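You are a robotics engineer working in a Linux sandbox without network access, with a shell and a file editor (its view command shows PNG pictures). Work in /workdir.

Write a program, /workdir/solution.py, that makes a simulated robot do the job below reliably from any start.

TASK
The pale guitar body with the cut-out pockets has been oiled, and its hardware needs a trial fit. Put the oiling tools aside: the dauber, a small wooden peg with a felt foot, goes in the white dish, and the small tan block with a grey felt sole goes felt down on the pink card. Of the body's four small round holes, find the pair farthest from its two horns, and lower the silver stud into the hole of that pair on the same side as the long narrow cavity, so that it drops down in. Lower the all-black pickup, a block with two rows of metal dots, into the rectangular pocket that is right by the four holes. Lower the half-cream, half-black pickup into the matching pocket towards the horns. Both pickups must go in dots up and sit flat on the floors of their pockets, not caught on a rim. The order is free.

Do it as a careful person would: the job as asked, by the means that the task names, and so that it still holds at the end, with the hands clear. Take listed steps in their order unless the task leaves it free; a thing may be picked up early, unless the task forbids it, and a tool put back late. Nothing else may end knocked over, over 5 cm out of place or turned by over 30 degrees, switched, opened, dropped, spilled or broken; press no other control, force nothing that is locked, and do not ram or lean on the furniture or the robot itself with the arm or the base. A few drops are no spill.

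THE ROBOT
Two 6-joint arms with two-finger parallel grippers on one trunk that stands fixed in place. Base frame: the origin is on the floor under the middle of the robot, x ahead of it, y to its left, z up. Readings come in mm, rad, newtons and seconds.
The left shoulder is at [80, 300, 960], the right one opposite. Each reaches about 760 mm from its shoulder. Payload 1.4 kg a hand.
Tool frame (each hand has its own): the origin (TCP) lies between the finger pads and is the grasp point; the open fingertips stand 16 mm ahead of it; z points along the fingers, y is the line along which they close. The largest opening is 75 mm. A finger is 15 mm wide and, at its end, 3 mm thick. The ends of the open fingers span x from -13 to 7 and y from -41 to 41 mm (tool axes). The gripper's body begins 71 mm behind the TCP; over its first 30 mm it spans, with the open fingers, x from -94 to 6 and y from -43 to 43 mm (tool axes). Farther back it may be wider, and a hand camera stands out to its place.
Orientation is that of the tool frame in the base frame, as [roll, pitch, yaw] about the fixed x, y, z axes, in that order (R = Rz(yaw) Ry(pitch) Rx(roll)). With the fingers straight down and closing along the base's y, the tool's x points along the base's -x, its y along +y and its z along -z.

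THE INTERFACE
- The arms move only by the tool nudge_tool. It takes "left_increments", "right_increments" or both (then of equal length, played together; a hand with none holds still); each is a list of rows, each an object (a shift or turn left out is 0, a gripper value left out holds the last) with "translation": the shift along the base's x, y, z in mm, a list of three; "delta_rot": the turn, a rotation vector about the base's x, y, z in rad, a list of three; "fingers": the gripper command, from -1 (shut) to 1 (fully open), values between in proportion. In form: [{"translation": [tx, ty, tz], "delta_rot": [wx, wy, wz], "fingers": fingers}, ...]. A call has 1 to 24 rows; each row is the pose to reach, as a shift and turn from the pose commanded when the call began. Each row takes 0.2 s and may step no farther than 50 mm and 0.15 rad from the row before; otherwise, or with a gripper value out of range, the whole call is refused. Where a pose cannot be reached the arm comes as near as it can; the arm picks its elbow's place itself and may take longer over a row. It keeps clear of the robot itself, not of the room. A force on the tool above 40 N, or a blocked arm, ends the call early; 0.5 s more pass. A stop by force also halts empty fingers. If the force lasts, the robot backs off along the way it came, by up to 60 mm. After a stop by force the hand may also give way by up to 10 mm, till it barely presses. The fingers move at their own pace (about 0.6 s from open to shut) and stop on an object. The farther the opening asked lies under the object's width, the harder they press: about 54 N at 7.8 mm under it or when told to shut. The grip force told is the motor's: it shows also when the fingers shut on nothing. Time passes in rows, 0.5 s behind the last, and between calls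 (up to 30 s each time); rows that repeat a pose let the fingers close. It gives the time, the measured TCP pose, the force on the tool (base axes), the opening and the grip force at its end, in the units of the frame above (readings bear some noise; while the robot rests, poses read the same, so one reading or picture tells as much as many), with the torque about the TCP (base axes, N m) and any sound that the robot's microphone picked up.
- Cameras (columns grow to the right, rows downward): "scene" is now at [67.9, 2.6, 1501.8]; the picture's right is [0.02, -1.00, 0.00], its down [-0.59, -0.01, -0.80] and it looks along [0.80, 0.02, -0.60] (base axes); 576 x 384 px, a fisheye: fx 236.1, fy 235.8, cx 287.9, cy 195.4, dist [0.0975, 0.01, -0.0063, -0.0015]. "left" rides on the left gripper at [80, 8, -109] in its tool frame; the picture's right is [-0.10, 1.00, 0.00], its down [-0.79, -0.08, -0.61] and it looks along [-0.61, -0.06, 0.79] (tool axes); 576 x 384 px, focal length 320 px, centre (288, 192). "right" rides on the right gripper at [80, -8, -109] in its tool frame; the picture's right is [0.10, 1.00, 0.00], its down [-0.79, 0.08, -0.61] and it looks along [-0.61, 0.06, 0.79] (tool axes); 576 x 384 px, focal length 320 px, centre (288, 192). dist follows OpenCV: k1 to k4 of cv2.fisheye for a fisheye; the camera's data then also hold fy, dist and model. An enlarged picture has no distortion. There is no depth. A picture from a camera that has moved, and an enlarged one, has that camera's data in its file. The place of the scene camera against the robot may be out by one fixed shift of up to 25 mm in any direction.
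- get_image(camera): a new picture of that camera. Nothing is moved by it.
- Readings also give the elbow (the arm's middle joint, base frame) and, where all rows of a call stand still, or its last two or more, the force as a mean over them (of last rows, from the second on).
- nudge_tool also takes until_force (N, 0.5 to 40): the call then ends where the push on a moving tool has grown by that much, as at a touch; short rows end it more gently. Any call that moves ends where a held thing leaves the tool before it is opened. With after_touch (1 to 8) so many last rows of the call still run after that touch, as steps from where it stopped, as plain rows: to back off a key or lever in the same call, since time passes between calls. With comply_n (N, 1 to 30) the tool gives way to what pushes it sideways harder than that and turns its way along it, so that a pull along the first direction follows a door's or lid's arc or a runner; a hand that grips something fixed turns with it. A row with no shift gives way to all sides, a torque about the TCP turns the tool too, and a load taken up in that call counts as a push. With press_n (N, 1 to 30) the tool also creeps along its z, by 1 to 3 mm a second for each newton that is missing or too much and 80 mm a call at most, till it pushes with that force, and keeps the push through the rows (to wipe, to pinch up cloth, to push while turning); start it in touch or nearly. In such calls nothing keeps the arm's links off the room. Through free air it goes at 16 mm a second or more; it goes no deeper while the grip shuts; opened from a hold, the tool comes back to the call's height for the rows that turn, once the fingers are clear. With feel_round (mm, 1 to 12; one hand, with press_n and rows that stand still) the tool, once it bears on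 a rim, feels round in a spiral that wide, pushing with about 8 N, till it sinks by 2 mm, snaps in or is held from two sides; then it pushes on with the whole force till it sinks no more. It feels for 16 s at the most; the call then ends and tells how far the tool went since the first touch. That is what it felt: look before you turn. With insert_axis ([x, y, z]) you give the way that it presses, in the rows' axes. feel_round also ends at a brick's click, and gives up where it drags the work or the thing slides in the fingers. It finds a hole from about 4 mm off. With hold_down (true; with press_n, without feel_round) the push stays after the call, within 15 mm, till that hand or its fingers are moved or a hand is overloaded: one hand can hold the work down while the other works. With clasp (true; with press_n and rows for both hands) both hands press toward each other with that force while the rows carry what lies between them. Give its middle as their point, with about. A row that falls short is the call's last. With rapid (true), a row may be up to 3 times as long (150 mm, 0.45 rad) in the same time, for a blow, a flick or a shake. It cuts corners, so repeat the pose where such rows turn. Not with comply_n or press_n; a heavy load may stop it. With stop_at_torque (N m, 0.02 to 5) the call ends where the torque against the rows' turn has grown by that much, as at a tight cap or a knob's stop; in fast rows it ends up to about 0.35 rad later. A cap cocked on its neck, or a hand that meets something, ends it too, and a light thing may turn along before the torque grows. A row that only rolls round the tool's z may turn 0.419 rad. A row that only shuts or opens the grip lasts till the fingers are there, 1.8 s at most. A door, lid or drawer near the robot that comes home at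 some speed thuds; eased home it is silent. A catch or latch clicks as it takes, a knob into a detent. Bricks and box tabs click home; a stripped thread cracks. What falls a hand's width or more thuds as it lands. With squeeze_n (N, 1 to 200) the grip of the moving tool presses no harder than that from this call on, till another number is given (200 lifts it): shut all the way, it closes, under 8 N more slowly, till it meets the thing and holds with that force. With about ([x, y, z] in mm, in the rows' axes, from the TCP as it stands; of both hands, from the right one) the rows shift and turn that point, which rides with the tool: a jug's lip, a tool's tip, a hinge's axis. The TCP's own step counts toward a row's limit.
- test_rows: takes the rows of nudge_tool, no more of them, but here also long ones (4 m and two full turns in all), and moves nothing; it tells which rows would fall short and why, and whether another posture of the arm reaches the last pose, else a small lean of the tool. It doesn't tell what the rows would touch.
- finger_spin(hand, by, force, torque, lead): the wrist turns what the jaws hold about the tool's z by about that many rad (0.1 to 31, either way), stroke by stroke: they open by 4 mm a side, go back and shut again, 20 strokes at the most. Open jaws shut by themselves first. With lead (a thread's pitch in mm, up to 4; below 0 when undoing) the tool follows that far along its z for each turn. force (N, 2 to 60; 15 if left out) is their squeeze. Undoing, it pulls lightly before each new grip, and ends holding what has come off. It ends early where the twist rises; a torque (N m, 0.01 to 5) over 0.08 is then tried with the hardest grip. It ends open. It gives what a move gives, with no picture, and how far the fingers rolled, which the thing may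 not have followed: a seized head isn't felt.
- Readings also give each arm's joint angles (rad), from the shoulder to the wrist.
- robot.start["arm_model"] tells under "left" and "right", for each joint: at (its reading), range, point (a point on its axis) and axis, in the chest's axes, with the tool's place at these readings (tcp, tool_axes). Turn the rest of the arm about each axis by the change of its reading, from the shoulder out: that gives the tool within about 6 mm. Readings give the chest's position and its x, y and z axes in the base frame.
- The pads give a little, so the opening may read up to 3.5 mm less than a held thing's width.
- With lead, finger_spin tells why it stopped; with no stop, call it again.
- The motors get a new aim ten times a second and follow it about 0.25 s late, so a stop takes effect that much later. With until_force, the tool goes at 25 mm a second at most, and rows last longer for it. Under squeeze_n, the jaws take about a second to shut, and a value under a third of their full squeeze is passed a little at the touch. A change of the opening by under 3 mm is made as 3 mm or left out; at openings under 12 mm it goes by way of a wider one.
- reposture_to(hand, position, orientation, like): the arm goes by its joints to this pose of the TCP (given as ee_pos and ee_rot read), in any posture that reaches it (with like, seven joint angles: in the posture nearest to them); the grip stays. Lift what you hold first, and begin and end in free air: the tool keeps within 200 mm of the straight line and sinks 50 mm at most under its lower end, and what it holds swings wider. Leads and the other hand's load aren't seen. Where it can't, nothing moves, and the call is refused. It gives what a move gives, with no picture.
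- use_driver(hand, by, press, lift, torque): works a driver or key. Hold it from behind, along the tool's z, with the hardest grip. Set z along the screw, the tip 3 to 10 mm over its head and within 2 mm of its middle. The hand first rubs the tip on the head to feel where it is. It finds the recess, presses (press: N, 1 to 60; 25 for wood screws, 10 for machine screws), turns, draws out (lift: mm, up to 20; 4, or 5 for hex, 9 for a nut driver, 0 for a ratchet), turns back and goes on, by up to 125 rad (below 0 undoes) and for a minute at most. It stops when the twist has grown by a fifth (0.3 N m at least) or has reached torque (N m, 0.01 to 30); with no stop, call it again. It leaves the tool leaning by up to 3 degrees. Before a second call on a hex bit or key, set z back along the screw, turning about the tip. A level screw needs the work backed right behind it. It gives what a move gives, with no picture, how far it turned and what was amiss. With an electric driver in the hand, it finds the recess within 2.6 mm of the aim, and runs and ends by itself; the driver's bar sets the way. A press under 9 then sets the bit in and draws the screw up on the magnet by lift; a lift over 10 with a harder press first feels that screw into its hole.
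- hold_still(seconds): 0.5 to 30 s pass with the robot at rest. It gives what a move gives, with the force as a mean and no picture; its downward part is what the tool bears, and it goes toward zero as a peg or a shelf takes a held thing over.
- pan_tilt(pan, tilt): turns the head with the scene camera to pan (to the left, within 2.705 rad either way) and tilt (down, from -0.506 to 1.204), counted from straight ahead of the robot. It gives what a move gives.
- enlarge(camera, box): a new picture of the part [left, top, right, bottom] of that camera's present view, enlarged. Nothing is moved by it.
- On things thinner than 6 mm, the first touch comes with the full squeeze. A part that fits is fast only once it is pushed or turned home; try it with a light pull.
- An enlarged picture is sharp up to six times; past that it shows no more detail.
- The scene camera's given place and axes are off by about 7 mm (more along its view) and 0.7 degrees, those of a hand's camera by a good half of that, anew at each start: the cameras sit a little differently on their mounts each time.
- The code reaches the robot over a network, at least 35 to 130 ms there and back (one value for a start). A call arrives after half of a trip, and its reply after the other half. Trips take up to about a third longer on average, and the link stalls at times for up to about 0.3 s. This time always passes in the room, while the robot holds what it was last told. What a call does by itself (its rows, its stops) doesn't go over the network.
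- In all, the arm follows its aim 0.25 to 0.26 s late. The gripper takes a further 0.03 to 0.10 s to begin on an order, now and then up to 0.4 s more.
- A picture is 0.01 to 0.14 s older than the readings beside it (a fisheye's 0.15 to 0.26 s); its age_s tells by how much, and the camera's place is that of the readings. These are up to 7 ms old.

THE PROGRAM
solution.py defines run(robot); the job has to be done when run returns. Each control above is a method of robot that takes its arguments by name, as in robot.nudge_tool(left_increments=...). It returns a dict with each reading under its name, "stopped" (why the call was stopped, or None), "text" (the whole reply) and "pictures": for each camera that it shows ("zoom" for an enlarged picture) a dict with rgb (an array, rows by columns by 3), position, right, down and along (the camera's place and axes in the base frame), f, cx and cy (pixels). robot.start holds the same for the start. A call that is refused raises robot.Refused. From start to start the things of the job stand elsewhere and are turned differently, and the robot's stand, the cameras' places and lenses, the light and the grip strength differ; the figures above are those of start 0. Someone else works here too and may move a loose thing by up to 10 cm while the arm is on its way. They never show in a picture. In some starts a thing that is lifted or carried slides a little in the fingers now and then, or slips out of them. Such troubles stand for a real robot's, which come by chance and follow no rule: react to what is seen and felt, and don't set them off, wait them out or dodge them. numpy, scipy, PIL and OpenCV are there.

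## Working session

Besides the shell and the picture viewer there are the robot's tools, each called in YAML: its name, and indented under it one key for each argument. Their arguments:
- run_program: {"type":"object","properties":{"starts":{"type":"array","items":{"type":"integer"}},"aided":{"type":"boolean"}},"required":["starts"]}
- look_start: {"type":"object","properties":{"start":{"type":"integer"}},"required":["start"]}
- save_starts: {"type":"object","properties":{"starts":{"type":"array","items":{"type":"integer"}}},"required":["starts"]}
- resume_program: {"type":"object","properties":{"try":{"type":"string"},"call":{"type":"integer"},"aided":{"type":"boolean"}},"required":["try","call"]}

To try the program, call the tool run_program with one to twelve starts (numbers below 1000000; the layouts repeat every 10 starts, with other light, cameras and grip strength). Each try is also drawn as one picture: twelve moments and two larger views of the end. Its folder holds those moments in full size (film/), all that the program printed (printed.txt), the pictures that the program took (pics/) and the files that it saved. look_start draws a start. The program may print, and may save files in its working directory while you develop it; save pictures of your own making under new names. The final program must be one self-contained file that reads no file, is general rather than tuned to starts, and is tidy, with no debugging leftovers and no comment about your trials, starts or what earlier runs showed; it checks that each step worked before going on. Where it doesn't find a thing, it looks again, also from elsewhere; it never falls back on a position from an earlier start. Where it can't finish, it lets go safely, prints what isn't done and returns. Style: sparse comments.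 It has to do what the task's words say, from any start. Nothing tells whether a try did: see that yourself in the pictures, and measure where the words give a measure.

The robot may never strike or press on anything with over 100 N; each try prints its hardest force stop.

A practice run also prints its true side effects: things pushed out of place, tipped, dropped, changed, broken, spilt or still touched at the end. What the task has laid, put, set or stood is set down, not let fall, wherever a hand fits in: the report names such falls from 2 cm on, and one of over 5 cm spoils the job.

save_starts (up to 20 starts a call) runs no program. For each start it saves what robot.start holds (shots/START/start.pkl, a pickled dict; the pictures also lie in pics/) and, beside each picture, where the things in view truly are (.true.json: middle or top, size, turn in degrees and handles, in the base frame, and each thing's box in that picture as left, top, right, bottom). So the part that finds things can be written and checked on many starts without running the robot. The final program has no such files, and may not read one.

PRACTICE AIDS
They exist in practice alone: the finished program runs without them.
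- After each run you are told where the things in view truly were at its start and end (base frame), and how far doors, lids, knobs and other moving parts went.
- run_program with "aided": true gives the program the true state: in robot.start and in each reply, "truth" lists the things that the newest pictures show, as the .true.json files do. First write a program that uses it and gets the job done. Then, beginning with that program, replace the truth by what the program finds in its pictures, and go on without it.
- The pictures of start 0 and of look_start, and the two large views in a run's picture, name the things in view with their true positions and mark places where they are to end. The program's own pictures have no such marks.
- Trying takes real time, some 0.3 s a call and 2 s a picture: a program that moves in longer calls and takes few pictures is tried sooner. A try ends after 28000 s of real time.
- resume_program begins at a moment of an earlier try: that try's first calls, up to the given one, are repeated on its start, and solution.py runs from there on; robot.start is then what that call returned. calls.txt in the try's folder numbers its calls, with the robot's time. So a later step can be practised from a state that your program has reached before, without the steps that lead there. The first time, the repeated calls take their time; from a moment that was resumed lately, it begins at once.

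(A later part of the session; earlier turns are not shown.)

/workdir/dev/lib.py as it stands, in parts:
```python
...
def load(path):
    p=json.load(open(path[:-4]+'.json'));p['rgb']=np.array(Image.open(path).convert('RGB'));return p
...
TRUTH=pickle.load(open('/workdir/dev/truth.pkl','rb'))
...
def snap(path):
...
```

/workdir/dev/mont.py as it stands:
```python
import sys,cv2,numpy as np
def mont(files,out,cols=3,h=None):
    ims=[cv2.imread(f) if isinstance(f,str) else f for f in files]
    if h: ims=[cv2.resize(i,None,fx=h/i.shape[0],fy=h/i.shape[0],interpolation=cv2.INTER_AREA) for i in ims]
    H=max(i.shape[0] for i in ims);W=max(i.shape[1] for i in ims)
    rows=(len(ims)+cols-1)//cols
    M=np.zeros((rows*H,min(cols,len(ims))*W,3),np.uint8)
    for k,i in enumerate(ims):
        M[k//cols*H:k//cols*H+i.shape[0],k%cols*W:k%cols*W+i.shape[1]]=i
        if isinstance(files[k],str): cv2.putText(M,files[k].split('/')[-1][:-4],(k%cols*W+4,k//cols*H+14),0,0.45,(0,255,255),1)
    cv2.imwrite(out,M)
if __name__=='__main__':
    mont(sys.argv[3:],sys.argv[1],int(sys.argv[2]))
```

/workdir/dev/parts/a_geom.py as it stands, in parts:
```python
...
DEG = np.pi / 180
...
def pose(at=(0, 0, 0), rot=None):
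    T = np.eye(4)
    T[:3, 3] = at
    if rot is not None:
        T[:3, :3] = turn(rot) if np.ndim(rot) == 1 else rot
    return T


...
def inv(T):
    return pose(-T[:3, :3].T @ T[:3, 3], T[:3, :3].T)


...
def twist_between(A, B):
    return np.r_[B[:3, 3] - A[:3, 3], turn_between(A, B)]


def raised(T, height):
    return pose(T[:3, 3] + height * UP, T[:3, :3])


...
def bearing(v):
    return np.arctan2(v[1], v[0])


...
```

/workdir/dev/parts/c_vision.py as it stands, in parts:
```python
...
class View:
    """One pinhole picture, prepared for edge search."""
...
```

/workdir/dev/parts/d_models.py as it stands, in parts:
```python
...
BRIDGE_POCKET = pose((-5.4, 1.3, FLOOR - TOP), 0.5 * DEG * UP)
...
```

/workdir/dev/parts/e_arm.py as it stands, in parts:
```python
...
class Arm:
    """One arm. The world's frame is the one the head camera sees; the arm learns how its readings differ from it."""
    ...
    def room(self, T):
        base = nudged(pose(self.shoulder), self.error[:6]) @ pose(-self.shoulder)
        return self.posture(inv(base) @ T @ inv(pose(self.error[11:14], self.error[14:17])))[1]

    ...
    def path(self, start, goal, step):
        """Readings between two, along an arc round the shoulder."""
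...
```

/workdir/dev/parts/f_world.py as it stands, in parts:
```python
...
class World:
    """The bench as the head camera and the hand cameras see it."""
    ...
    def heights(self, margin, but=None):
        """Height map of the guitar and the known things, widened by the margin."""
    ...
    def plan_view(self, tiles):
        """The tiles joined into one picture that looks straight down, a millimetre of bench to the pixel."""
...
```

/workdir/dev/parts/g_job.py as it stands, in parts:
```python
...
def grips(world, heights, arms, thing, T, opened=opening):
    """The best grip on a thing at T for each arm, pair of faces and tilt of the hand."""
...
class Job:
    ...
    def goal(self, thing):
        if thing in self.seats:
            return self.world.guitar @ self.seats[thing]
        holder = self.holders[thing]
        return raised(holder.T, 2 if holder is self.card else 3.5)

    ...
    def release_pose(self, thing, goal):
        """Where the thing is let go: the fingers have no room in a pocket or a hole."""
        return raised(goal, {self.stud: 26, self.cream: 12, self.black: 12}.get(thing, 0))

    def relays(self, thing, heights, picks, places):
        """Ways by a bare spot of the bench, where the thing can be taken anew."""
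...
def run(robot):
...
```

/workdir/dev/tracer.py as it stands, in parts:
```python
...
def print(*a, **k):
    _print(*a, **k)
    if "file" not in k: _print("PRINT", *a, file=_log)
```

```bash
cd /workdir; awk '/choose black/{c++} c==1' runs/039_start48/trace.txt | cut -c1-235 | head -70
```

```text
choose black pickup ('left', '0.7 0.3', '[ -8.9 363.4 -18.9] head -59.8 tilt 47.5 roll 0.0', '[-11.6   1.2  17.1] head 0.5 tilt 47.5 roll -0.0', False)
    send l 23 t 234.9 miss [-1.6 -1.7  0.6] gap 51.9 F [-9.6, -4.7, -3.4] room 0.53 [-23.1 385.3  36.6] head -59.7 tilt 47.0 roll 0.7  
  guitar True #76 share 0.88 hits 544 moved(cam) [3.6 2.9 0.9] [-0.4  0.3  0.5] tool [-24.5 384.8  34.7] head -60.0 tilt 46.6 roll 0.2
  thing black pickup #77 share 0.98 hits 624 moved(cam) [-0.5  0.9  2.2] [ 0.2 -0.  -0. ] [ -5.2 355.4 -42. ] yaw 120.1 lean 0.0 True 
    send l 4 t 238.0 miss [-0.5 -0.4 -3.1] gap 51.9 F [-8.9, -4.2, -3.0] room 0.52 [-16.1 371.8   6.4] head -59.9 tilt 47.1 roll -0.5  
    send l 4 t 239.7 miss [0.1 0.8 0.4] gap 51.9 F [-2.4, 0.8, -1.3] room 0.52 [-13.6 370.4   4.1] head -59.7 tilt 47.5 roll -0.1  
  thing black pickup #78 share 0.98 hits 566 moved(cam) [0.4 0.2 0.2] [ 0.2 -0.  -0. ] [ -4.9 355.2 -42. ] yaw 120.1 lean 0.0 True 
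    send l 4 t 241.8 miss [ 1.3 -0.3  1.5] gap 51.9 F [2.5, 2.7, 1.7] room 0.52 [ -7.5 361.8 -13.5] head -59.8 tilt 47.8 roll 0.2  
  thing black pickup #79 share 0.79 hits 387 moved(cam) [-0.1 -0.4  0. ] [ 0.1 -0.   0. ] [ -4.9 355.2 -42. ] yaw 120.1 lean 0.0 True 
    send l 4 t 245.1 miss [ 0.3  0.4 -0.8] gap 51.9 F [-2.3, 0.8, 1.1] room 0.53 [ -7.7 361.2 -18.6] head -59.9 tilt 47.4 roll 0.3  
    send l 2 t 246.4 miss [-0.1 -0.2  0. ] gap 33.3 F [-1.8, 0.6, -0.7] room 0.53 [ -7.8 361.  -18.6] head -59.9 tilt 47.4 roll 0.3  
take ok
    send l 4 t 248.1 miss [-2.  -0.4 -3. ] gap 33.3 F [-11.6, -5.4, -4.7] room 0.53 [ -9.8 360.6  34.6] head -59.8 tilt 47.2 roll -0.3  
    send l 24 t 253.9 miss [-1.8  4.  -5.7] gap 33.3 F [-5.2, 3.7, -2.8] room 0.78 [-0.2 69.  32.4] head -9.8 tilt 45.7 roll 0.9  
    send l 5 t 255.6 miss [-2.6 -1.7 -2.2] gap 33.3 F [-7.0, 7.5, -4.5] room 0.48 [-24.5   3.7  34. ] head 0.1 tilt 45.7 roll 1.4  
  held #80 share 0.86 hits 229 moved(cam) [ 0.2 -0.2 -0.5] [0.2 0.2 0.3] [-19.1   4.5  10.3] yaw -179.7 lean 2.3 pad in thing [-0.1  0.1 20. ] 
  guitar False #81 share 0.29 hits 141 moved(cam) [-0.1  0.5 -0.9] [-1.1  0.3 -0.6] tool [-24.5   3.7  34. ] head 0.1 tilt 45.7 roll 1.4
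LOOK black  along -13.86 across 2.43 over 10.26 rot [ 1.4  1.8 -0.2] elev 15 slide [ 0.4  0.1 -0.2 -0.4  0.1  0.1]
HOVER None the guitar body is not where it was
insert_pickup the guitar body is not where it was
put the guitar body is not where it was
PRINT the guitar body is not where it was
    send l 4 t 261.5 miss [ 1.  -0.  -1.3] gap 33.3 F [-10.3, 9.2, -5.5] room 0.45 [-23.5   3.1  38.3] head 0.1 tilt 45.7 roll 1.5  
    send l 24 t 267.4 miss [-0.2  0.9 -0.3] gap 33.3 F [-3.3, -1.8, -3.1] room 0.65 [  8.2 301.3  36.6] head -49.0 tilt 47.5 roll -1.3  
    send l 5 t 269.4 miss [ 1.  -0.3  0.8] gap 33.3 F [-9.6, -5.2, -5.2] room 0.49 [ -7.  358.4  40.2] head -60.0 tilt 48.2 roll -1.1  
    send l 4 t 271.1 miss [-0.   0.7 -1.1] gap 33.3 F [5.2, 2.4, -0.1] room 0.52 [ -8.1 361.   -1.5] head -59.9 tilt 47.8 roll -0.2  
    send l 4 t 272.7 miss [-0.6 -2.3  1.1] gap 33.3 F [-0.1, 0.0, -2.5] room 0.52 [ -9.  360.8  -9.1] head -60.2 tilt 47.7 roll -0.1  
    send l 4 t 274.3 miss [-0.8  0.6 -2. ] gap 33.3 F [-1.6, 0.3, -0.7] room 0.52 [ -8.9 361.  -15.4] head -60.0 tilt 47.6 roll -0.2  
    send l 4 t 275.8 miss [ 0.5 -0.1  2.7] gap 33.3 F [-0.6, 1.1, 0.2] room 0.53 [ -7.6 360.3 -17.3] head -59.8 tilt 47.5 roll 0.0  
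    send l 4 t 277.6 miss [0.4 0.1 2.2] gap 33.3 F [-3.7, -2.1, 0.1] room 0.53 [ -7.7 360.5 -17.8] head -60.3 tilt 47.4 roll 0.5  
set_down ok
    send l 2 t 279.0 miss [ 0.1 -0.1 -1.6] gap 45.3 F [-4.1, -1.6, -0.3] room 0.52 [ -7.5 359.4 -19.3] head -60.5 tilt 47.6 roll 0.2  
    send l 4 t 280.6 miss [ 2.6 -0.2  1.4] gap 45.3 F [0.7, -1.9, -1.9] room 0.52 [-10.2 367.3   7. ] head -60.6 tilt 47.7 roll 0.5  
put_back ok
    send l 4 t 282.3 miss [-0.4 -0.7  3.5] gap 45.3 F [-9.6, -6.3, -4.6] room 0.42 [-21.5 385.8  60.4] head -60.7 tilt 48.2 roll 0.9  
    send l 24 t 288.0 miss [ 0.3 -1.6  3.9] gap 45.3 F [-3.0, -3.2, -6.4] room 0.93 [-256.1  556.8  150.8] head 50.4 tilt 31.7 roll -1.0  
survey #82 share 1.00 hits 1354 moved(cam) [24.   1.3 -1.1] [-0.   1.4  1.4] [566.4 -28.1 942. ] 
inspect dauber #83 share 0.95 hits 96 moved(cam) [-0. -0.  0.] [-0. -0.  0.] [  29.7 -419.2  -38.5] yaw -35.7 lean 0.0
inspect felt block #84 share 0.97 hits 191 moved(cam) [-0. -0.  0.] [-0.  0.  0.] [-126.4  331.5  -40. ] yaw 77.0 lean 0.0
inspect cream and black pickup #85 share 0.12 hits 30 moved(cam) [-2.2 -1.3  1.3] [ 0.  -0.2 -0.2] [  1.  -72.2 -16.6] yaw 2.7 lean 0.7
inspect cream and black pickup #86 share 0.92 hits 257 moved(cam) [-0.1 -0.2  0.2] [ 0.  -0.2 -0.2] [ -3.3 -96.1 -18. ] yaw 1.0 lean 0.0
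inspect black pickup #87 share 0.84 hits 234 moved(cam) [-2.   0.5 -0.5] [-0.   0.3  0.3] [-16.4 380.8 -42. ] yaw 121.6 lean 0.0
inspect stud #88 share 0.37 hits 22 moved(cam) [ 3.6  5.4 -5.2] [ 0. -0.  0.] [ -21.  -173.6  -42. ] yaw 0.8 lean 0.0
inspect stud #89 share 0.83 hits 54 moved(cam) [ 0.2 -0.4  0.4] [-0.  0. -0.] [ -14.7 -178.6  -42. ] yaw 0.8 lean 0.0
inspect white dish #90 share 0.91 hits 170 moved(cam) [ 0. -0.  0.] [-0. -0.  0.] [  25.7 -418.7  -42.1] yaw 0.8 lean 0.0
inspect pink card #91 share 1.00 hits 301 moved(cam) [-0.1 -0.   0. ] [-0. -0. -0.] [-126.6  330.6  -42.1] yaw 76.8 lean 0.0
```

```bash
cd /workdir; ls runs/039_start48/film; cat dev/show.py | head -40; python3 - <<'E'
import cv2,numpy as np
a=[cv2.imread('/workdir/runs/039_start48/fit_%03d_%s.jpg'%(n,t)) for n,t in ((81,'guitar'),(76,'guitar'))]
w=max(x.shape[1] for x in a)
cv2.imwrite('/workdir/m.png',np.vstack([np.pad(x,((0,0),(0,w-x.shape[1]),(0,0))) for x in a]))
E
```

```text
00_0s.png
01_52s.png
02_89s.png
03_139s.png
04_213s.png
05_330s.png
06_427s.png
07_591s.png
08_617s.png
09_766s.png
10_901s.png
11_995s.png
from lib import *
import lib
ims=[]
for spec in sys.argv[1:]:
    run,n=spec.split('/')
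    name,w,a,k=snap(f'/workdir/runs/{run}/snap_{int(n):03d}.pkl')
    best=[]
    f0=lib.fit
    def f(*aa,**kk):
        r=f0(*aa,**kk)
        if not best or r.hits>best[3].hits: best[:]=LAST
        return r
    lib.fit=f
    try: getattr(w,name)(*a,**k)
    except Failed: pass
    lib.fit=f0;LAST[:]=best
    im=overlay()[::-1,::-1].copy();cv2.putText(im,spec+' %.2f'%best[3].share,(5,18),0,.55,(0,255,255),2);ims.append(im)
mont(ims,'/workdir/m.png',2)
```

View /workdir/m.png

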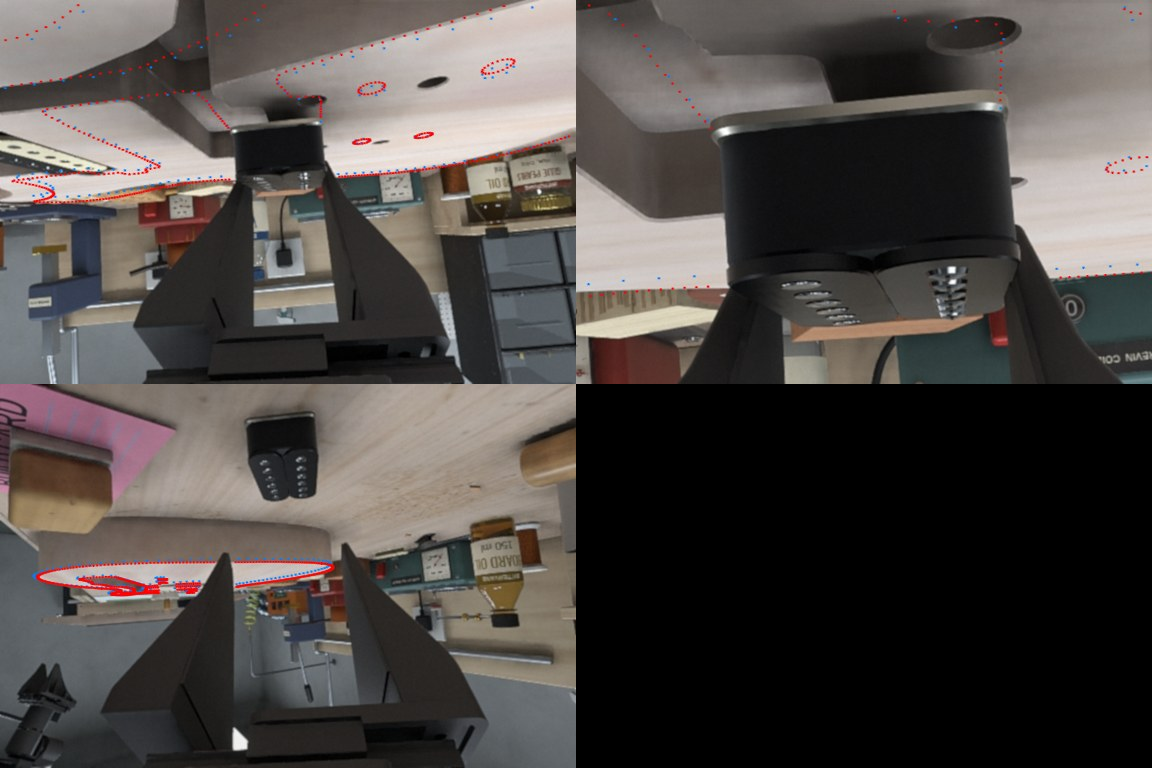

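```bash
cd /workdir; dmesg 2>&1 | tail -8 | cut -c1-250; awk '/choose black/{c++} c==1' runs/039_start44/trace.txt | cut -c1-225 | head -75
```

```text
bash: line 174: dmesg: command not found
choose black pickup ('left', '0.7 3.2', '[-42.9 266.  -19.4] head 4.0 tilt 52.5 roll 0.0', '[-25.9   1.1  16.6] head 0.5 tilt 52.5 roll -0.0', False)
    send l 23 t 200.8 miss [ 1.4 -0.6  2.5] gap 52.2 F [2.2, 0.0, 3.3] room 1.22 [-67.4 266.   38.2] head 4.1 tilt 52.9 roll -0.6  
  guitar True #67 share 1.00 hits 180 moved(cam) [ 0.7 -1.1 -0.4] [-0.1  0.  -0. ] tool [-66.8 265.3  39.4] head 4.1 tilt 52.8 roll -0.6
  thing black pickup #68 share 0.99 hits 686 moved(cam) [-1.2  0.5  0.5] [ 0.2  0.1 -0. ] [-21.5 266.  -42. ] yaw 4.3 lean 0.0 True 
    send l 4 t 202.8 miss [-1.2 -0.8 -0.6] gap 52.2 F [1.4, -0.4, 2.5] room 1.20 [-56.3 263.2   9.2] head 4.3 tilt 52.5 roll -0.2  
    send l 4 t 204.2 miss [-0.5  0.6 -0.5] gap 52.2 F [-3.7, 1.0, 0.2] room 1.20 [-53.6 263.6   3.4] head 4.4 tilt 52.4 roll 0.0  
  thing black pickup #69 share 0.98 hits 473 moved(cam) [ 0.6 -0.3  0. ] [-0.  -0.   0.1] [-21.5 266.4 -42. ] yaw 4.3 lean 0.0 True 
    send l 4 t 205.9 miss [1.2 1.9 0.6] gap 52.2 F [-1.9, 0.1, 0.5] room 1.20 [-42.8 264.7 -14.8] head 3.9 tilt 52.6 roll 0.2  
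  thing black pickup #70 share 0.73 hits 353 moved(cam) [ 0.1 -0.6 -0.5] [0.5 2.4 0.1] [-21.6 266.5 -42. ] yaw 6.7 lean 0.0 True 
    send l 4 t 207.9 miss [-1.3 -3.2  0.5] gap 52.2 F [-2.9, 0.7, 1.1] room 1.20 [-43.2 263.5 -18. ] head 5.7 tilt 52.4 roll 0.0  
    send l 4 t 209.3 miss [ 1.1  0.  -0. ] gap 52.2 F [-2.8, 1.1, 0.6] room 1.18 [-41.1 264.  -19.1] head 6.7 tilt 52.7 roll -0.0  
    send l 2 t 210.5 miss [ 0.1 -0.1  0.2] gap 33.3 F [-3.5, 0.4, 0.8] room 1.18 [-41.  263.9 -18.9] head 7.0 tilt 52.7 roll -0.1  
take ok
    send l 4 t 212.0 miss [ -5.3   1.7 -12.2] gap 33.3 F [-0.3, -0.1, -4.2] room 1.10 [-45.9 265.1  24.4] head 7.0 tilt 50.8 roll 0.4  
    send l 4 t 213.4 miss [ 0.3 -0.6  1.5] gap 33.3 F [5.2, -1.3, -1.2] room 1.09 [-41.6 263.5  36.1] head 7.0 tilt 52.2 roll -0.3  
    send l 13 t 216.6 miss [-3.8 -0.9 -0.4] gap 33.3 F [-13.2, 10.1, -4.8] room 0.26 [-37.1   0.7  40.5] head 0.1 tilt 53.3 roll 0.0  
  held #71 share 0.86 hits 279 moved(cam) [-0.   1.1  0.2] [-0.1  0.  -0. ] [-17.1   0.6  18.9] yaw 0.0 lean 0.8 pad in thing [-13.3   0.1  18.8] 
  guitar True #72 share 0.85 hits 553 moved(cam) [-0.8  2.6  1.2] [-0.2  0.1 -0.2] tool [-38.1   1.7  38. ] head -0.0 tilt 53.1 roll 0.2
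LOOK black  along -12.76 across -0.01 over 16.37 rot [ 0.2 -0.6 -0.6] elev 7 slide [-1.  -0.1 -0.6  0.  -0.1 -0.1]
    send l 4 t 218.6 miss [-0.2  4.2 -1.3] gap 33.3 F [-6.8, 3.7, -2.5] room 0.17 [-29.4   2.9  30.2] head 0.2 tilt 52.6 roll 0.5  
  held #73 share 0.89 hits 335 moved(cam) [-0.4  1.1  0.6] [-0.3 -1.  -0. ] [-9.3  2.7  8.4] yaw -0.9 lean 0.5 pad in thing [-13.6   0.2  18.8] 
  guitar True #74 share 0.81 hits 441 moved(cam) [-1.1  1.4 -0.1] [ 0.1  0.  -0. ] tool [-29.3   4.   29. ] head 0.2 tilt 52.7 roll 0.5
LOOK black  along -3.80 across 2.40 over 7.19 rot [ 0.5 -0.2 -1.4] elev 7 slide [-1.1 -0.3 -0.3  0.8 -0.2  0.6]
    send l 4 t 220.7 miss [ 1.3 -1.4  2. ] gap 33.3 F [2.3, -1.5, 0.5] room 0.08 [-24.1   2.   27.8] head 1.1 tilt 52.8 roll 0.1  
  held #75 share 0.89 hits 336 moved(cam) [-0.6  1.2  0.2] [-0.2 -1.3  0. ] [-4.3  1.7  6.1] yaw -0.3 lean 0.3 pad in thing [-13.2   0.4  18.8] 
  guitar True #76 share 0.86 hits 436 moved(cam) [-0.6  0.4  0.2] [-0.  0. -0.] tool [-24.2   2.6  27.5] head 1.0 tilt 52.8 roll 0.1
LOOK black  along 0.95 across 1.06 over 5.75 rot [ 0.2 -0.2 -0.8] elev 7 slide [-0.9 -0.4 -0.6  1.  -0.1  0.8]
    send l 4 t 222.8 miss [ 0.6 -1.  -0.2] gap 33.3 F [1.3, -0.5, -1.0] room 0.09 [-23.9   1.8  25.1] head 1.2 tilt 52.9 roll -0.1  
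  held #77 share 0.90 hits 335 moved(cam) [-0.4  1.1  0.5] [-0.3 -1.  -0. ] [-3.7  1.7  3.4] yaw 0.1 lean 0.4 pad in thing [-13.5   0.3  18.8] 
  guitar True #78 share 0.90 hits 436 moved(cam) [0.2 0.4 0.5] [ 0.   0.1 -0. ] tool [-24.3   1.7  24.8] head 1.1 tilt 52.9 roll -0.1
LOOK black  along 1.24 across 0.28 over 3.05 rot [-0.1 -0.4 -0.5] elev 7 slide [-1.1 -0.3 -0.3  0.9 -0.2  0.6]
    send l 4 t 225.1 miss [ 0.1 -0.5 -1.2] gap 33.3 F [1.8, -1.2, -1.5] room 0.11 [-25.2   1.   23.6] head 1.0 tilt 52.9 roll -0.1  
  held #79 share 0.91 hits 344 moved(cam) [-0.6  1.2  0.1] [-0.2 -1.4  0.1] [-5.5  0.6  1.9] yaw -0.4 lean 0.3 pad in thing [-13.1   0.4  18.8] 
  guitar True #80 share 0.90 hits 438 moved(cam) [ 0.2 -0.2  0.1] [ 0.   0.1 -0. ] tool [-25.3   0.8  23.7] head 1.0 tilt 52.9 roll -0.1
LOOK black  along -0.19 across -0.88 over 2.03 rot [ 0.  -0.3 -1. ] elev 7 slide [-0.9 -0.4 -0.7  1.1 -0.1  0.9]
HOVER True 
    send l 4 t 227.2 miss [-1.   0.2 -0.6] gap 33.3 F [5.4, -4.2, 0.5] room 0.17 [-26.3   1.1  16.6] head 1.1 tilt 52.8 roll 0.1  
  held #81 share 0.88 hits 302 moved(cam) [-0.6  1.2  0.1] [-0.2 -1.1  0. ] [-6.6  0.8 -5.2] yaw -0.1 lean 0.3 pad in thing [-13.2   0.4  18.8] 
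  guitar True #82 share 0.92 hits 441 moved(cam) [ 0.7 -0.5 -0.3] [-0.   0.1  0. ] tool [-26.1   0.4  17. ] head 1.0 tilt 52.8 roll 0.1
LOOK black  along -0.97 across -1.24 over -4.75 rot [ 0.1 -0.2 -0.7] elev 7 slide [-0.9 -0.4 -0.7  0.9 -0.1  0.7]
    send l 4 t 229.3 miss [-0.4  0.9 -3.1] gap 33.3 F [-4.2, 2.9, -2.7] room 0.14 [-26.4   1.3  16.9] head 1.1 tilt 52.3 roll 0.3  
  held #83 share 0.92 hits 298 moved(cam) [-0.1  1.2 -0.8] [-0.  -0.2  0. ] [-7.7  1.6 -5. ] yaw 0.9 lean 0.5 pad in thing [-12.3   0.1  18.7] 
  guitar True #84 share 0.90 hits 432 moved(cam) [-0.2  0.   0.6] [ 0.1 -0.  -0. ] tool [-26.9   1.4  16.9] head 1.2 tilt 52.4 roll 0.3
LOOK black  along -2.79 across 0.47 over -4.95 rot [0.3 0.3 0.4] elev 8 slide [-0.4 -0.1 -1.4  0.1  0.   0.1]
    send l 4 t 231.4 miss [-0.1 -0.1 -2.1] gap 33.3 F [-3.2, 2.3, -2.4] room 0.14 [-27.    1.3  17. ] head 1.2 tilt 52.4 roll 0.3  
  held #85 share 0.86 hits 287 moved(cam) [0.7 1.1 0.4] [-0.2 -0.3 -0. ] [-7.1  2.4 -4.9] yaw 0.8 lean 0.3 pad in thing [-13.5  -0.7  18.8] 
  guitar True #86 share 0.91 hits 442 moved(cam) [-0.1  0.   0.2] [0. 0. 0.] tool [-27.1   1.4  17. ] head 1.1 tilt 52.4 roll 0.3
LOOK black  along -1.82 across 1.24 over -4.92 rot [0.3 0.2 0.3] elev 7 slide [-1.1  0.7 -0.4  0.3 -0.1  0.2]
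    send l 4 t 233.5 miss [ 0.9 -0.9 -2.5] gap 33.3 F [0.1, 0.4, -0.9] room 0.10 [-26.2   0.5  16.5] head 1.2 tilt 52.3 roll 0.5  
  held #87 share 0.87 hits 306 moved(cam) [-0.5  1.1  0.8] [-0.3 -1.2  0. ] [-6.   0.5 -5.4] yaw -0.0 lean 0.6 pad in thing [-13.8   0.3  18.8] 
  guitar True #88 share 0.91 hits 437 moved(cam) [-0.3  0.2  0.2] [-0. -0.  0.] tool [-26.3   0.8  16.4] head 1.2 tilt 52.3 roll 0.5
LOOK black  along -0.73 across -0.53 over -5.57 rot [ 0.5  0.2 -0.5] elev 8 slide [-1.2 -0.4 -0.1  0.9 -0.2  0.7]
    send l 4 t 235.7 miss [-0.5  0.3 -5. ] gap 33.3 F [-1.1, 1.5, -2.6] room 0.11 [-26.8   1.   13.8] head 1.2 tilt 52.0 roll 0.7  
  held #89 share 0.91 hits 276 moved(cam) [ 0.1  1.2 -0.6] [-0.  -0.4 -0. ] [-8.1  1.8 -8.2] yaw 0.7 lean 0.9 pad in thing [-12.5  -0.2  18.7] 
  guitar True #90 share 0.90 hits 432 moved(cam) [-0.1  0.2  0. ] [-0.   0.1 -0. ] tool [-26.8   1.1  13.6] head 1.1 tilt 52.0 roll 0.7
LOOK black  along -2.68 across 0.54 over -8.31 rot [0.7 0.7 0.2] elev 8 slide [-0.5  0.2 -1.2  0.3 -0.   0.2]
    send l 4 t 237.6 miss [-0.7  0.4  2. ] gap 33.3 F [4.4, -2.9, 0.9] room 0.04 [-27.5   1.5  20.1] head 1.1 tilt 51.7 roll 0.8  
  held #91 share 0.89 hits 332 moved(cam) [ 0.5  1.1 -0.3] [-0.1 -0.6  0.1] [-8.6  2.7 -2. ] yaw 0.5 lean 1.3 pad in thing [-12.8  -0.6  18.7] 
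  guitar True #92 share 0.79 hits 381 moved(cam) [-0.5 -0.  -0. ] [ 0.1 -0.1  0. ] tool [-27.5   1.9  20.1] head 1.3 tilt 51.8 roll 0.8
LOOK black  along -3.10 across 1.83 over -1.95 rot [0.9 0.9 0.1] elev 8 slide [-0.7  0.6 -0.9  0.4 -0.   0.4]
    send l 4 t 239.8 miss [ 0.8 -0.2 -9. ] gap 33.3 F [2.0, -0.9, -1.3] room -0.02 [-26.6   1.7  19. ] head 1.2 tilt 51.5 roll 1.1  
    send l 4 t 241.2 miss [ 1.3 -0.5 12.9] gap 33.3 F [-5.1, 2.6, -0.9] room -0.13 [-26.2   1.4  41.1] head 1.2 tilt 52.8 roll 0.1  
    send l 4 t 242.6 miss [ 3.2 -2.4  0.4] gap 33.3 F [-1.7, 1.4, -0.9] room -0.03 [-24.1  -0.7  33. ] head 1.5 tilt 53.3 roll -0.1  
  held #93 share 0.86 hits 279 moved(cam) [0.1 1.2 1. ] [-0.3 -0.   0.1] [-3.3 -0.2 11.5] yaw 1.4 lean 0.9 pad in thing [-14.    0.   18.7] 
  guitar True #94 share 0.71 hits 470 moved(cam) [-4.5 11.7  7.1] [-1.4 -0.2 -0.8] tool [-30.3   4.5  22.3] head 1.8 tilt 52.0 roll 0.7
LOOK black  along -3.27 across 4.12 over 0.39 rot [0.8 0.4 1.2] elev 8 slide [-1.4 -0.   0.   0.  -0.3  0. ]
    send l 4 t 246.3 miss [1.2 1.9 1.3] gap 33.3 F [-3.7, 2.5, 0.5] room -0.13 [-28.2   1.   25.5] head 1.0 tilt 52.0 roll 0.2  
  held #95 share 0.94 hits 318 moved(cam) [-0.3  1.3  0. ] [-0.2 -0.5  0.1] [-8.9  1.1  3.6] yaw 0.4 lean 0.5 pad in thing [-13.1   0.2  18.6] 
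  guitar True #96 share 0.91 hits 375 moved(cam) [  4.8 -14.5  -7.2] [1.6 0.  1. ] tool [-22.2  -4.5  38.9] head 0.8 tilt 53.5 roll -0.9
LOOK black  along 4.57 across -6.13 over 17.54 rot [-0.8 -1.  -0.3] elev 6 slide [-1.  -0.3 -0.8  0.4 -0.2  0.4]
    send l 4 t 250.1 miss [-1.6  1.2 -1.9] gap 33.3 F [-10.0, 6.6, -5.7] room 0.02 [-26.9   1.3  30.7] head 0.6 tilt 52.2 roll 0.2  
  held #97 share 0.88 hits 284 moved(cam) [0.  1.3 0.1] [-0.2  0.1  0.1] [-7.3  1.5  9. ] yaw 0.7 lean 0.4 pad in thing [-13.2   0.1  18.6] 
  guitar True #98 share 0.78 hits 474 moved(cam) [-1.   4.   3.8] [-0.5  0.1 -0.3] tool [-30.4   2.7  27.1] head 0.5 tilt 51.7 roll 0.6
LOOK black  along -4.32 across 1.63 over 5.20 rot [0.6 0.7 0.1] elev 8 slide [-1.1 -0.1 -0.7 -0.1 -0.2 -0. ]
    send l 4 t 253.5 miss [-1.7  1.7 -4.3] gap 33.3 F [3.0, -3.8, -0.1] room -0.05 [-28.5   3.   20.9] head 0.6 tilt 51.2 roll 1.2  
```

```bash
cd /workdir; cat dev/lib.py dev/t6.py; ls shots; awk '/choose black/{c++} c==1' runs/039_start44/trace.txt | tail -32 | cut -c1-200 | grep -v inspect | tail -22
```

```text
import glob,sys,pickle
sys.path.insert(0,'/workdir/dev')
for f in sorted(glob.glob('/workdir/dev/parts/*.py')): exec(compile(open(f).read(),f,'exec'))
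from mont import mont
np.set_printoptions(precision=2,suppress=True,linewidth=200)
def draw(view,edges,im=None,colour=(0,0,255),n=0):
    im=view.rgb[...,::-1].copy() if im is None else im
    for u,nn in zip(edges.pixels,edges.normals):
        cv2.circle(im,tuple((u*16).astype(int)),10,colour,-1,cv2.LINE_AA,4)
        if n: cv2.line(im,tuple((u*16).astype(int)),tuple(((u+n*nn)*16).astype(int)),colour,1,cv2.LINE_AA,4)
    return im
import json,os
from PIL import Image
def load(path):
    p=json.load(open(path[:-4]+'.json'));p['rgb']=np.array(Image.open(path).convert('RGB'));return p
def zooms(run): return [load(f) for f in sorted(glob.glob(f'/workdir/runs/{run}/pics/*_zoom.png'))]
TRUTH=pickle.load(open('/workdir/dev/truth.pkl','rb'))

def _view(v):
    _,png,f,c,told,hid=v
    view=View(dict(rgb=cv2.imdecode(np.frombuffer(png,np.uint8),1),f=f,cx=c[0]+.5,cy=c[1]+.5,position=told[:3,3],right=told[:3,0],down=told[:3,1],along=told[:3,2]))
    view.hidden=cv2.imdecode(np.frombuffer(hid,np.uint8),0);return view
def snap(path):
    d=pickle.load(open(path,'rb'));w=World(None);w.guitar,w.eye_error=d['guitar'],d['eye_error']
    T={t.name:t for t in w.things}
    for n,x in d['things'].items(): T[n].T=x
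    def un(v):
        if isinstance(v,list): return [un(x) for x in v]
        if isinstance(v,tuple) and v and isinstance(v[0],str):
            if v[0]=='view': return _view(v)
            if v[0]=='thing': return T[v[1]]
            if v[0]=='arm':
                a=Arm.__new__(Arm);a.side=v[1];a.sign=1 if v[1]=='left' else -1;a.shoulder=np.array([60.,300*a.sign,960]);a.state=v[3];a.play=0.;a.calibrated=True;a.slack=np.zeros(6)
                for k,x in v[2].items(): setattr(a,k,un(x))
                return a
        return v
    return d['name'],w,un(d['args']),d['kw']
LAST=[]
_fit0=fit
def fit(views, model, place, prior, reaches, shift=None, start=None):
    r=_fit0(views, model, place, prior, reaches, shift, start);LAST[:]=[views,model,place(r.x),r,place(np.zeros(len(r.x)))];return r
def overlay(k=0,scale=1,crop=None):
    views,model,T,r,T0=LAST;v=views[k];e=model(v,T)
    im=cv2.resize(v.rgb[...,::-1],None,fx=scale,fy=scale,interpolation=cv2.INTER_CUBIC)
    if len(e.points)>2:
        sc=v.f/apply(T,e.points)[:,2];miss,con=e.search(max(2,round(.7*np.median(sc))))
        ok=(con>1.2)&(np.abs(miss)<np.maximum(1.3,.5*sc))
        for u,o in zip(e.pixels,ok): cv2.circle(im,tuple((((u+.5)*scale-.5)*16).astype(int)),14,(0,200,0) if o else (0,0,255),-1,cv2.LINE_AA,4)
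    if crop:
        lo=np.maximum((e.pixels.min(0)-15)*scale,0).astype(int);hi=((e.pixels.max(0)+15)*scale).astype(int);im=im[lo[1]:hi[1],lo[0]:hi[0]]
    return im
from lib import *
import time
for s in map(int,sys.argv[1:]):
    class R: start=pickle.load(open(f'../shots/{s%10}/start.pkl','rb'))
    j=Job(R);w=j.world
    V=[View(p) for p in zooms(f'009_start{s}')];w.take_tiles=lambda:[V[1],V[2],V[0],V[3]];w.head_view=lambda c,r:w.plan
    w.survey();w.eye_error=np.eye(4)
    print(s,[w.search(t) for t in w.things])
    def tool(T):
        T=inv(w.guitar)@T;return "%s head %.0f tilt %.1f"%(T[:3,3].round(),bearing(T[:,1])/DEG-90,np.arccos(-T[2,2])/DEG)
    g=np.array(TRUTH[s%10]['guitar body']['centre'])
    for a in j.arms: a.error[:2]=w.guitar[:2,3]-g[:2]
    for th in (j.dauber,j.block,j.cream,j.black,j.stud):
        for k in range(3):
            t=time.time()
            try: pick,place,spot=j.choose(th)
            except Failed as e: print(e);break
            print('  ',th.name[:6].ljust(6),pick.arm.side.ljust(5),pick.width,'%.1f %.1f'%(pick.cost,place.cost),tool(pick.tool),'->',tool(place.tool),'relay' if spot is not None else '',round(time.time()-t,1))
            th.T=j.goal(th) if spot is None else spot
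            if spot is None: break
0
1
10
11
12
13
14
15
16
17
18
19
2
3
4
5
6
7
8
9
    send l 4 t 255.8 miss [ 1.7 -0.5  1.4] gap 33.3 F [3.4, -2.9, -1.1] room 0.02 [-25.5   1.   25.5] head 0.8 tilt 52.4 roll -0.5  
  held #101 share 0.81 hits 272 moved(cam) [0.2 1.2 1.5] [-0.4 -0.2  0.1] [-4.5  1.1  3.7] yaw 0.5 lean 0.4 pad in thing [-14.5  -0.   18.7] 
  guitar False #102 share 0.41 hits 219 moved(cam) [-5.1 10.7  5.2] [-1.4  0.3 -1. ] tool [-25.4   0.9  25.5] head 0.8 tilt 52.4 roll -0.5
LOOK black  along 2.35 across -0.29 over 3.77 rot [-0.4 -0.2  0. ] elev 7 slide [-1.7  0.   0.4  0.2 -0.4  0.2]
HOVER None the guitar body is not where it was
insert_pickup the guitar body is not where it was
put the guitar body is not where it was
PRINT the guitar body is not where it was
    send l 4 t 261.2 miss [ -0.3  -0.6 -12.7] gap 33.3 F [-0.7, 0.3, -2.2] room 0.17 [-26.5   1.9  24.9] head 0.6 tilt 53.6 roll -0.7  
    send l 4 t 262.6 miss [-0.9  0.6  0.1] gap 33.3 F [-3.1, 2.7, -4.5] room 0.14 [-27.    3.2  35.2] head 0.8 tilt 53.7 roll -1.1  
    send l 13 t 265.8 miss [-0.7 -0.4 -1.4] gap 33.3 F [6.7, -0.4, -0.8] room 1.06 [-43.2 261.5  36.3] head 7.1 tilt 51.7 roll -0.5  
    send l 4 t 267.2 miss [-2.6  0.7  0.1] gap 33.3 F [0.6, -1.0, 0.8] room 1.18 [-45.  264.7  -2.1] head 7.1 tilt 51.8 roll -0.1  
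    send l 4 t 268.7 miss [-0.6  0.1 -0.8] gap 33.3 F [-3.6, 0.6, -0.2] room 1.18 [-43.5 265.2 -12.5] head 7.0 tilt 52.5 roll -0.1  
    send l 4 t 270.1 miss [ 0.5 -1.8  1.5] gap 33.3 F [-3.8, 0.6, -0.2] room 1.18 [-41.9 263.7 -20.2] head 7.0 tilt 52.4 roll -0.1  
    send l 4 t 271.5 miss [0.8 0.3 1.3] gap 33.3 F [-1.3, -0.2, 1.3] room 1.18 [-41.7 264.3 -20.4] head 7.0 tilt 52.5 roll -0.1  
set_down ok
    send l 2 t 272.7 miss [2.  0.1 1.4] gap 45.3 F [-2.6, 0.7, 1.1] room 1.18 [-39.9 263.3 -18.8] head 7.0 tilt 53.0 roll -0.2  
    send l 4 t 274.1 miss [ 2.3 -1.4  1.5] gap 45.3 F [0.1, 0.6, -2.6] room 1.17 [-49.5 261.5   7.8] head 7.0 tilt 53.8 roll -0.3  
put_back ok
    send l 4 t 275.5 miss [ 3.6 -0.2  6.3] gap 45.3 F [4.2, 0.3, -0.3] room 1.16 [-70.2 258.4  64.3] head 6.9 tilt 54.5 roll -0.5  
    send l 23 t 280.7 miss [-0.2  0.9  3.2] gap 45.3 F [-0.1, -0.3, -3.4] room 0.92 [-321.6  580.8  172.2] head 49.5 tilt 40.0 roll 0.2  
survey #103 share 1.00 hits 1424 moved(cam) [-0.  0.  0.] [0. 0. 0.] [631.8  -0.1 942. ] 
```

View /workdir/runs/039_start44/film.png

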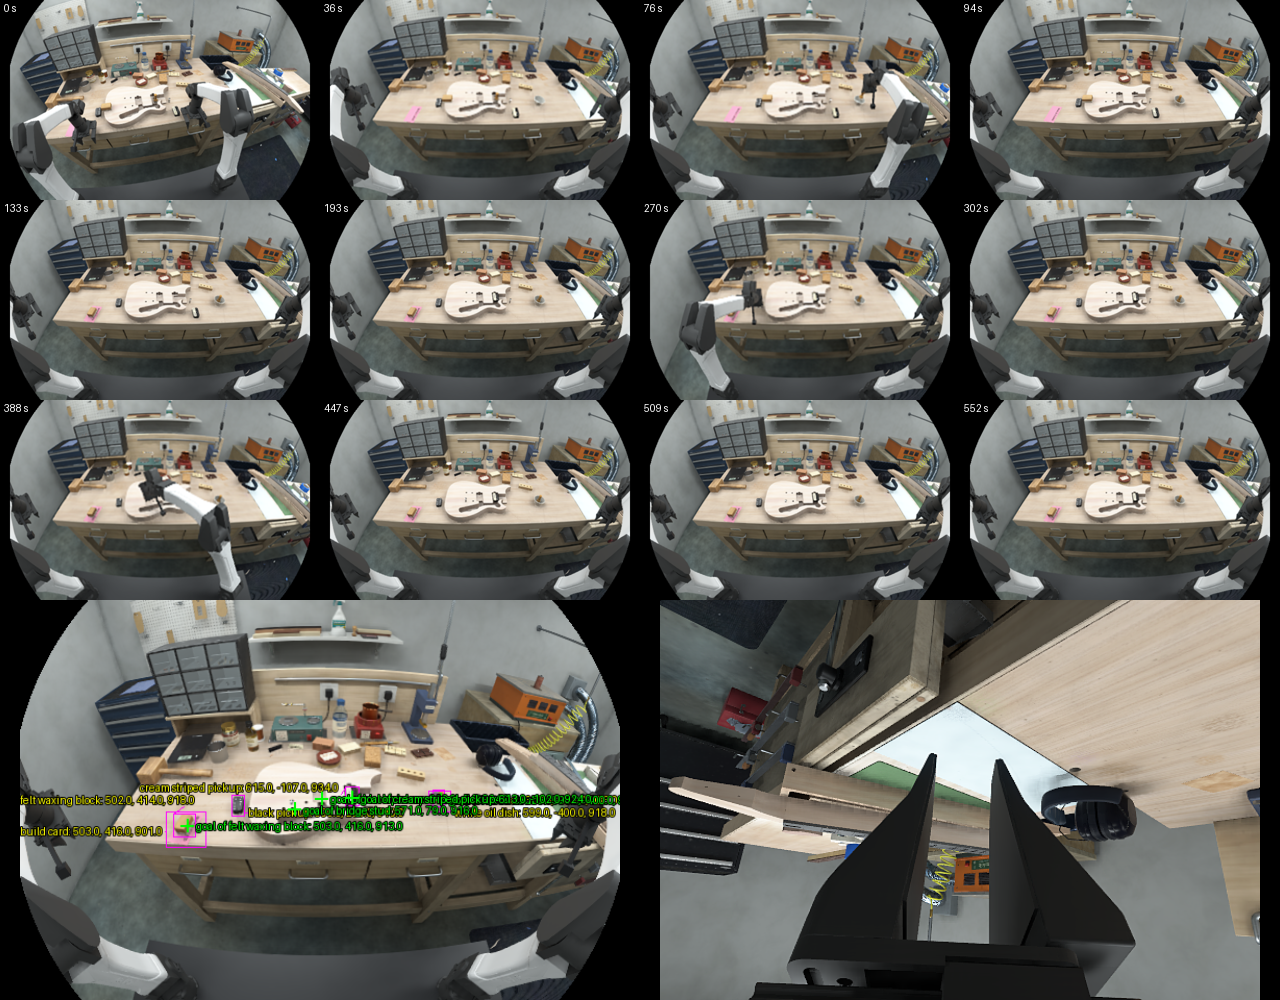

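```bash
cd /workdir/dev; cat > t13.py <<'E'
from lib import *
import resource,time
def state(run,upto):
    """Job as it stood at snap number upto."""
    s=int(run.split('start')[1])
    class R: start=pickle.load(open(f'../shots/{s%10}/start.pkl','rb'))
    j=Job(R)
    arms={}
    for f in sorted(glob.glob(f'/workdir/runs/{run}/snap_*.pkl')):
        if int(f[-7:-4])>upto: break
        n,w,a,k=snap(f);arms[a[0].side]=a[0]
    j.world.guitar,j.world.eye_error=w.guitar,w.eye_error
    for t,u in zip(j.world.things,w.things): t.T=u.T
    j.arms=[arms['left'],arms['right']]
    for a in j.arms: a.held=None
    Z=sorted(glob.glob(f'/workdir/runs/{run}/pics/*_zoom.png'))[:4]
    j.world.plan=j.world.plan_view([View(load(f)) for f in Z])
    return j
def tool(w,T):
    T=inv(w.guitar)@T;return "%s head %.0f tilt %.1f"%(T[:3,3].round(),bearing(T[:,1])/DEG-90,np.arccos(-T[2,2])/DEG)
if __name__=='__main__':
    j=state(sys.argv[1],int(sys.argv[2]));w=j.world;th=j.black
    print(resource.getrusage(0).ru_maxrss/1024)
    for a in j.arms: print(a.side,a.error[:3],a.error[6:11]/DEG,a.error[11:14],a.error[14:17]/DEG,twist_between(a.told_mount,a.mount)[:3])
    h=w.heights(2,but=th)
    picks=grips(w,h,j.arms,th,th.T)
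    places=grips(w,h-4,j.arms,th,j.release_pose(th,j.goal(th)),lambda x:x+8)
    for k,g in sorted(places.items()): print(k[0],k[1:3],'%.1f'%(k[3]/DEG),'%.2f room %.2f'%(g.cost,g.arm.room(g.tool)),'pick %.2f'%picks[k].cost if k in picks else '')
    t=time.time();rel=j.relays(th,h,picks,places);print(len(rel),time.time()-t)
    for o in sorted(rel,key=lambda o:o[0])[:5]: print('%.2f'%o[0],o[3][:3,3],bearing(o[3][:,0])/DEG,o[1] and tool(w,o[2].tool))
    print([(int(o[3][1,3]),int(o[3][0,3])) for o in rel if abs(bearing(o[3][:,0]))<.01])
E
python3 t13.py 039_start44 67
```

```text
333.8203125
left [-6.5   2.51  0.21] [-0.16 -0.25 -3.59 -2.1   0.01] [ 0.35 -0.92 -0.21] [ 0.01 -0.   -2.02] [ 0.64 -3.39 10.29]
right [18.54  4.24 -0.69] [0.12 0.1  1.62 1.31 0.13] [-0.18  0.66  0.28] [0.67 0.49 1.5 ] [-7.6  -1.11  8.36]
left (0, 0) 55.0 3.13 room 0.18 
left (0, 14) 52.5 3.18 room 0.20 pick 0.69
left (0, 14) 55.0 1.88 room 0.34 
right (0, 0) 47.5 2.92 room 0.19 
right (0, 0) 50.0 1.51 room 0.34 
right (0, 0) 52.5 0.51 room 0.45 
right (0, 0) 55.0 0.47 room 0.55 
right (0, 14) 45.0 3.02 room 0.21 
right (0, 14) 47.5 1.64 room 0.35 
right (0, 14) 50.0 0.65 room 0.47 
right (0, 14) 52.5 0.67 room 0.56 
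right (0, 14) 55.0 0.75 room 0.65 
5 0.450908899307251
inf [ 495.   -120.08  900.  ] 90.0 None
inf [490.   -90.08 900.  ] 59.99999999999999 None
inf [490.   -90.08 900.  ] 90.0 None
inf [495.   -60.08 900.  ] 90.0 None
inf [490.   -60.08 900.  ] 119.99999999999999 [-145.  -53.  -18.] head -61 tilt 37.5
[]
```

```bash
cd /workdir/dev; grep -h "choose black" ../runs/03[5-9]*/trace.txt | grep -v "False)" | grep -v "no arm" | cut -c21-220 | head -8; cat > t15.py <<'E'
from t13 import *
import copy
runs=[os.path.basename(d) for d in sorted(glob.glob('/workdir/runs/03[5-9]*')) if '51' not in d]
out=[]
for run in runs:
    tr=open(f'/workdir/runs/{run}/trace.txt').read()
    import re
    n=int(re.findall(r'#(\d+)',tr[:tr.index('choose black')])[-1])
    j=state(run,n);s=int(run.split('start')[1])
    pickle.dump((j.world.guitar,[{k:v for k,v in a.__dict__.items() if k in('side','sign','shoulder','mount','told_mount','error')} for a in j.arms],s),open(f'/tmp/st_{run}.pkl','wb'))
E
python3 t15.py; cat > t16.py <<'E'
from lib import *
L=int(sys.argv[1])
for f in sorted(glob.glob('/tmp/st_*.pkl')):
    G,A,s=pickle.load(open(f,'rb'));w=World(None)
    arms=[]
    for d in A:
        a=Arm.__new__(Arm);a.__dict__.update(d);arms.append(a)
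    off=G[:3,3]-np.r_[TRUTH[s%10]['guitar body']['centre'][:2],942]
    w.guitar=pose(np.r_[TRUTH[L]['guitar body']['centre'][:2],942]+off,G[:3,:3])
    th=w.things[3];b=TRUTH[L]['black pickup']
    th.T=pose(np.r_[b['centre'][:2],900]+off,np.array([0,0,(b.get('yaw',b.get('turn_deg',95))-90)*DEG]))
    th.grips=((0,34,0),(0,34,14),(0,34,22),(np.pi/2,66,0))
    h=w.heights(2,but=th)
    picks=grips(w,h,arms,th,th.T);places=grips(w,h-4,arms,th,raised(w.guitar@BRIDGE_POCKET,12),lambda x:x+8)
    def best(side,shorts,need=True):
        o=[(g.arm.room(g.tool),k[3]/DEG) for k,g in places.items() if k[0]==side and k[2] in shorts and (k in picks or not need)]
        return '%.2f@%.0f'%max(o) if o else '  -    '
    print(f[8:-4],'L14',best('left',(0,14)),'L22',best('left',(22,)),'Lfree',best('left',(0,14),False),'R',best('right',(0,14),False),'R22',best('right',(22,),False), 'wrist',arms[0].error[8]/DEG//.1/10,arms[1].error[8]/DEG//.1/10)
E
python3 -c "
import pickle;T=pickle.load(open('truth.pkl','rb'));print(T[4]['black pickup'])"; python3 t16.py 4
```

```text
('left', '0.6 0.6', '[-58.2 322.5 -18.1] head 21.6 tilt 40.0 roll -0.0', '[-150.3  -55.6  -18.1] head -30.6 tilt 40.0 roll -0.0', '[-145.4  -58.5  -42. ] yaw 59.4 lean 0.0')
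('left', '0.9 0.6', '[ -0.4 380.1 -18.1] head 57.8 tilt 40.0 roll 0.0', '[-149.1  -84.6  -18.1] head -31.0 tilt 40.0 roll -0.0', '[-144.3  -87.5  -42. ] yaw 59.0 lean 0.0')
('left', '0.9 0.6', '[-99.5 377.5 -17.8] head -53.4 tilt 37.5 roll -0.0', '[-150.3  -55.3  -17.9] head -30.7 tilt 37.5 roll -0.0', '[-145.6  -58.1  -42. ] yaw 59.3 lean 0.0')
('left', '0.9 0.6', '[-99.4 377.6 -17.8] head -53.4 tilt 37.5 roll -0.0', '[-150.3  -55.3  -17.9] head -30.7 tilt 37.5 roll -0.0', '[-145.6  -58.1  -42. ] yaw 59.3 lean 0.0')
('left', '0.9 0.6', '[-99.5 377.5 -17.8] head -53.4 tilt 37.5 roll -0.0', '[-150.3  -55.3  -17.9] head -30.7 tilt 37.5 roll -0.0', '[-145.6  -58.1  -42. ] yaw 59.3 lean 0.0')
('left', '0.8 1.3', '[ 64.9 338.2 -19.5] head -19.5 tilt 52.5 roll 0.0', '[-150.   -84.4  -19.4] head -30.9 tilt 52.5 roll 0.0', '[-144.4  -87.7  -42. ] yaw 59.1 lean 0.0')
('left', '1.1 1.3', '[ 65.  338.1 -19.5] head -19.6 tilt 52.5 roll 0.0', '[-150.   -84.4  -19.4] head -30.9 tilt 52.5 roll 0.0', '[-144.5  -87.7  -42. ] yaw 59.1 lean 0.0')
('left', '0.6 0.6', '[-100.6  343.5  -17.9] head 20.1 tilt 37.5 roll 0.0', '[-148.9  -84.9  -17.9] head -30.9 tilt 37.5 roll -0.0', '[-144.2  -87.7  -42. ] yaw 59.1 lean 0.0')
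{'name': 'black pickup', 'centre': [593.0, 260.0, 910.0], 'size': [34.0, 67.0, 20.0], 'yaw': 95.0, 'tilt': 0, 'foot_top_z': [900.0, 919.0], 'box': [265, 156, 280, 173]}Traceback (most recent call last):
  File "/workdir/dev/t15.py", line 8, in <module>
    n=int(re.findall(r'#(\d+)',tr[:tr.index('choose black')])[-1])
                                   ~~~~~~~~^^^^^^^^^^^^^^^^
ValueError: substring not found
```

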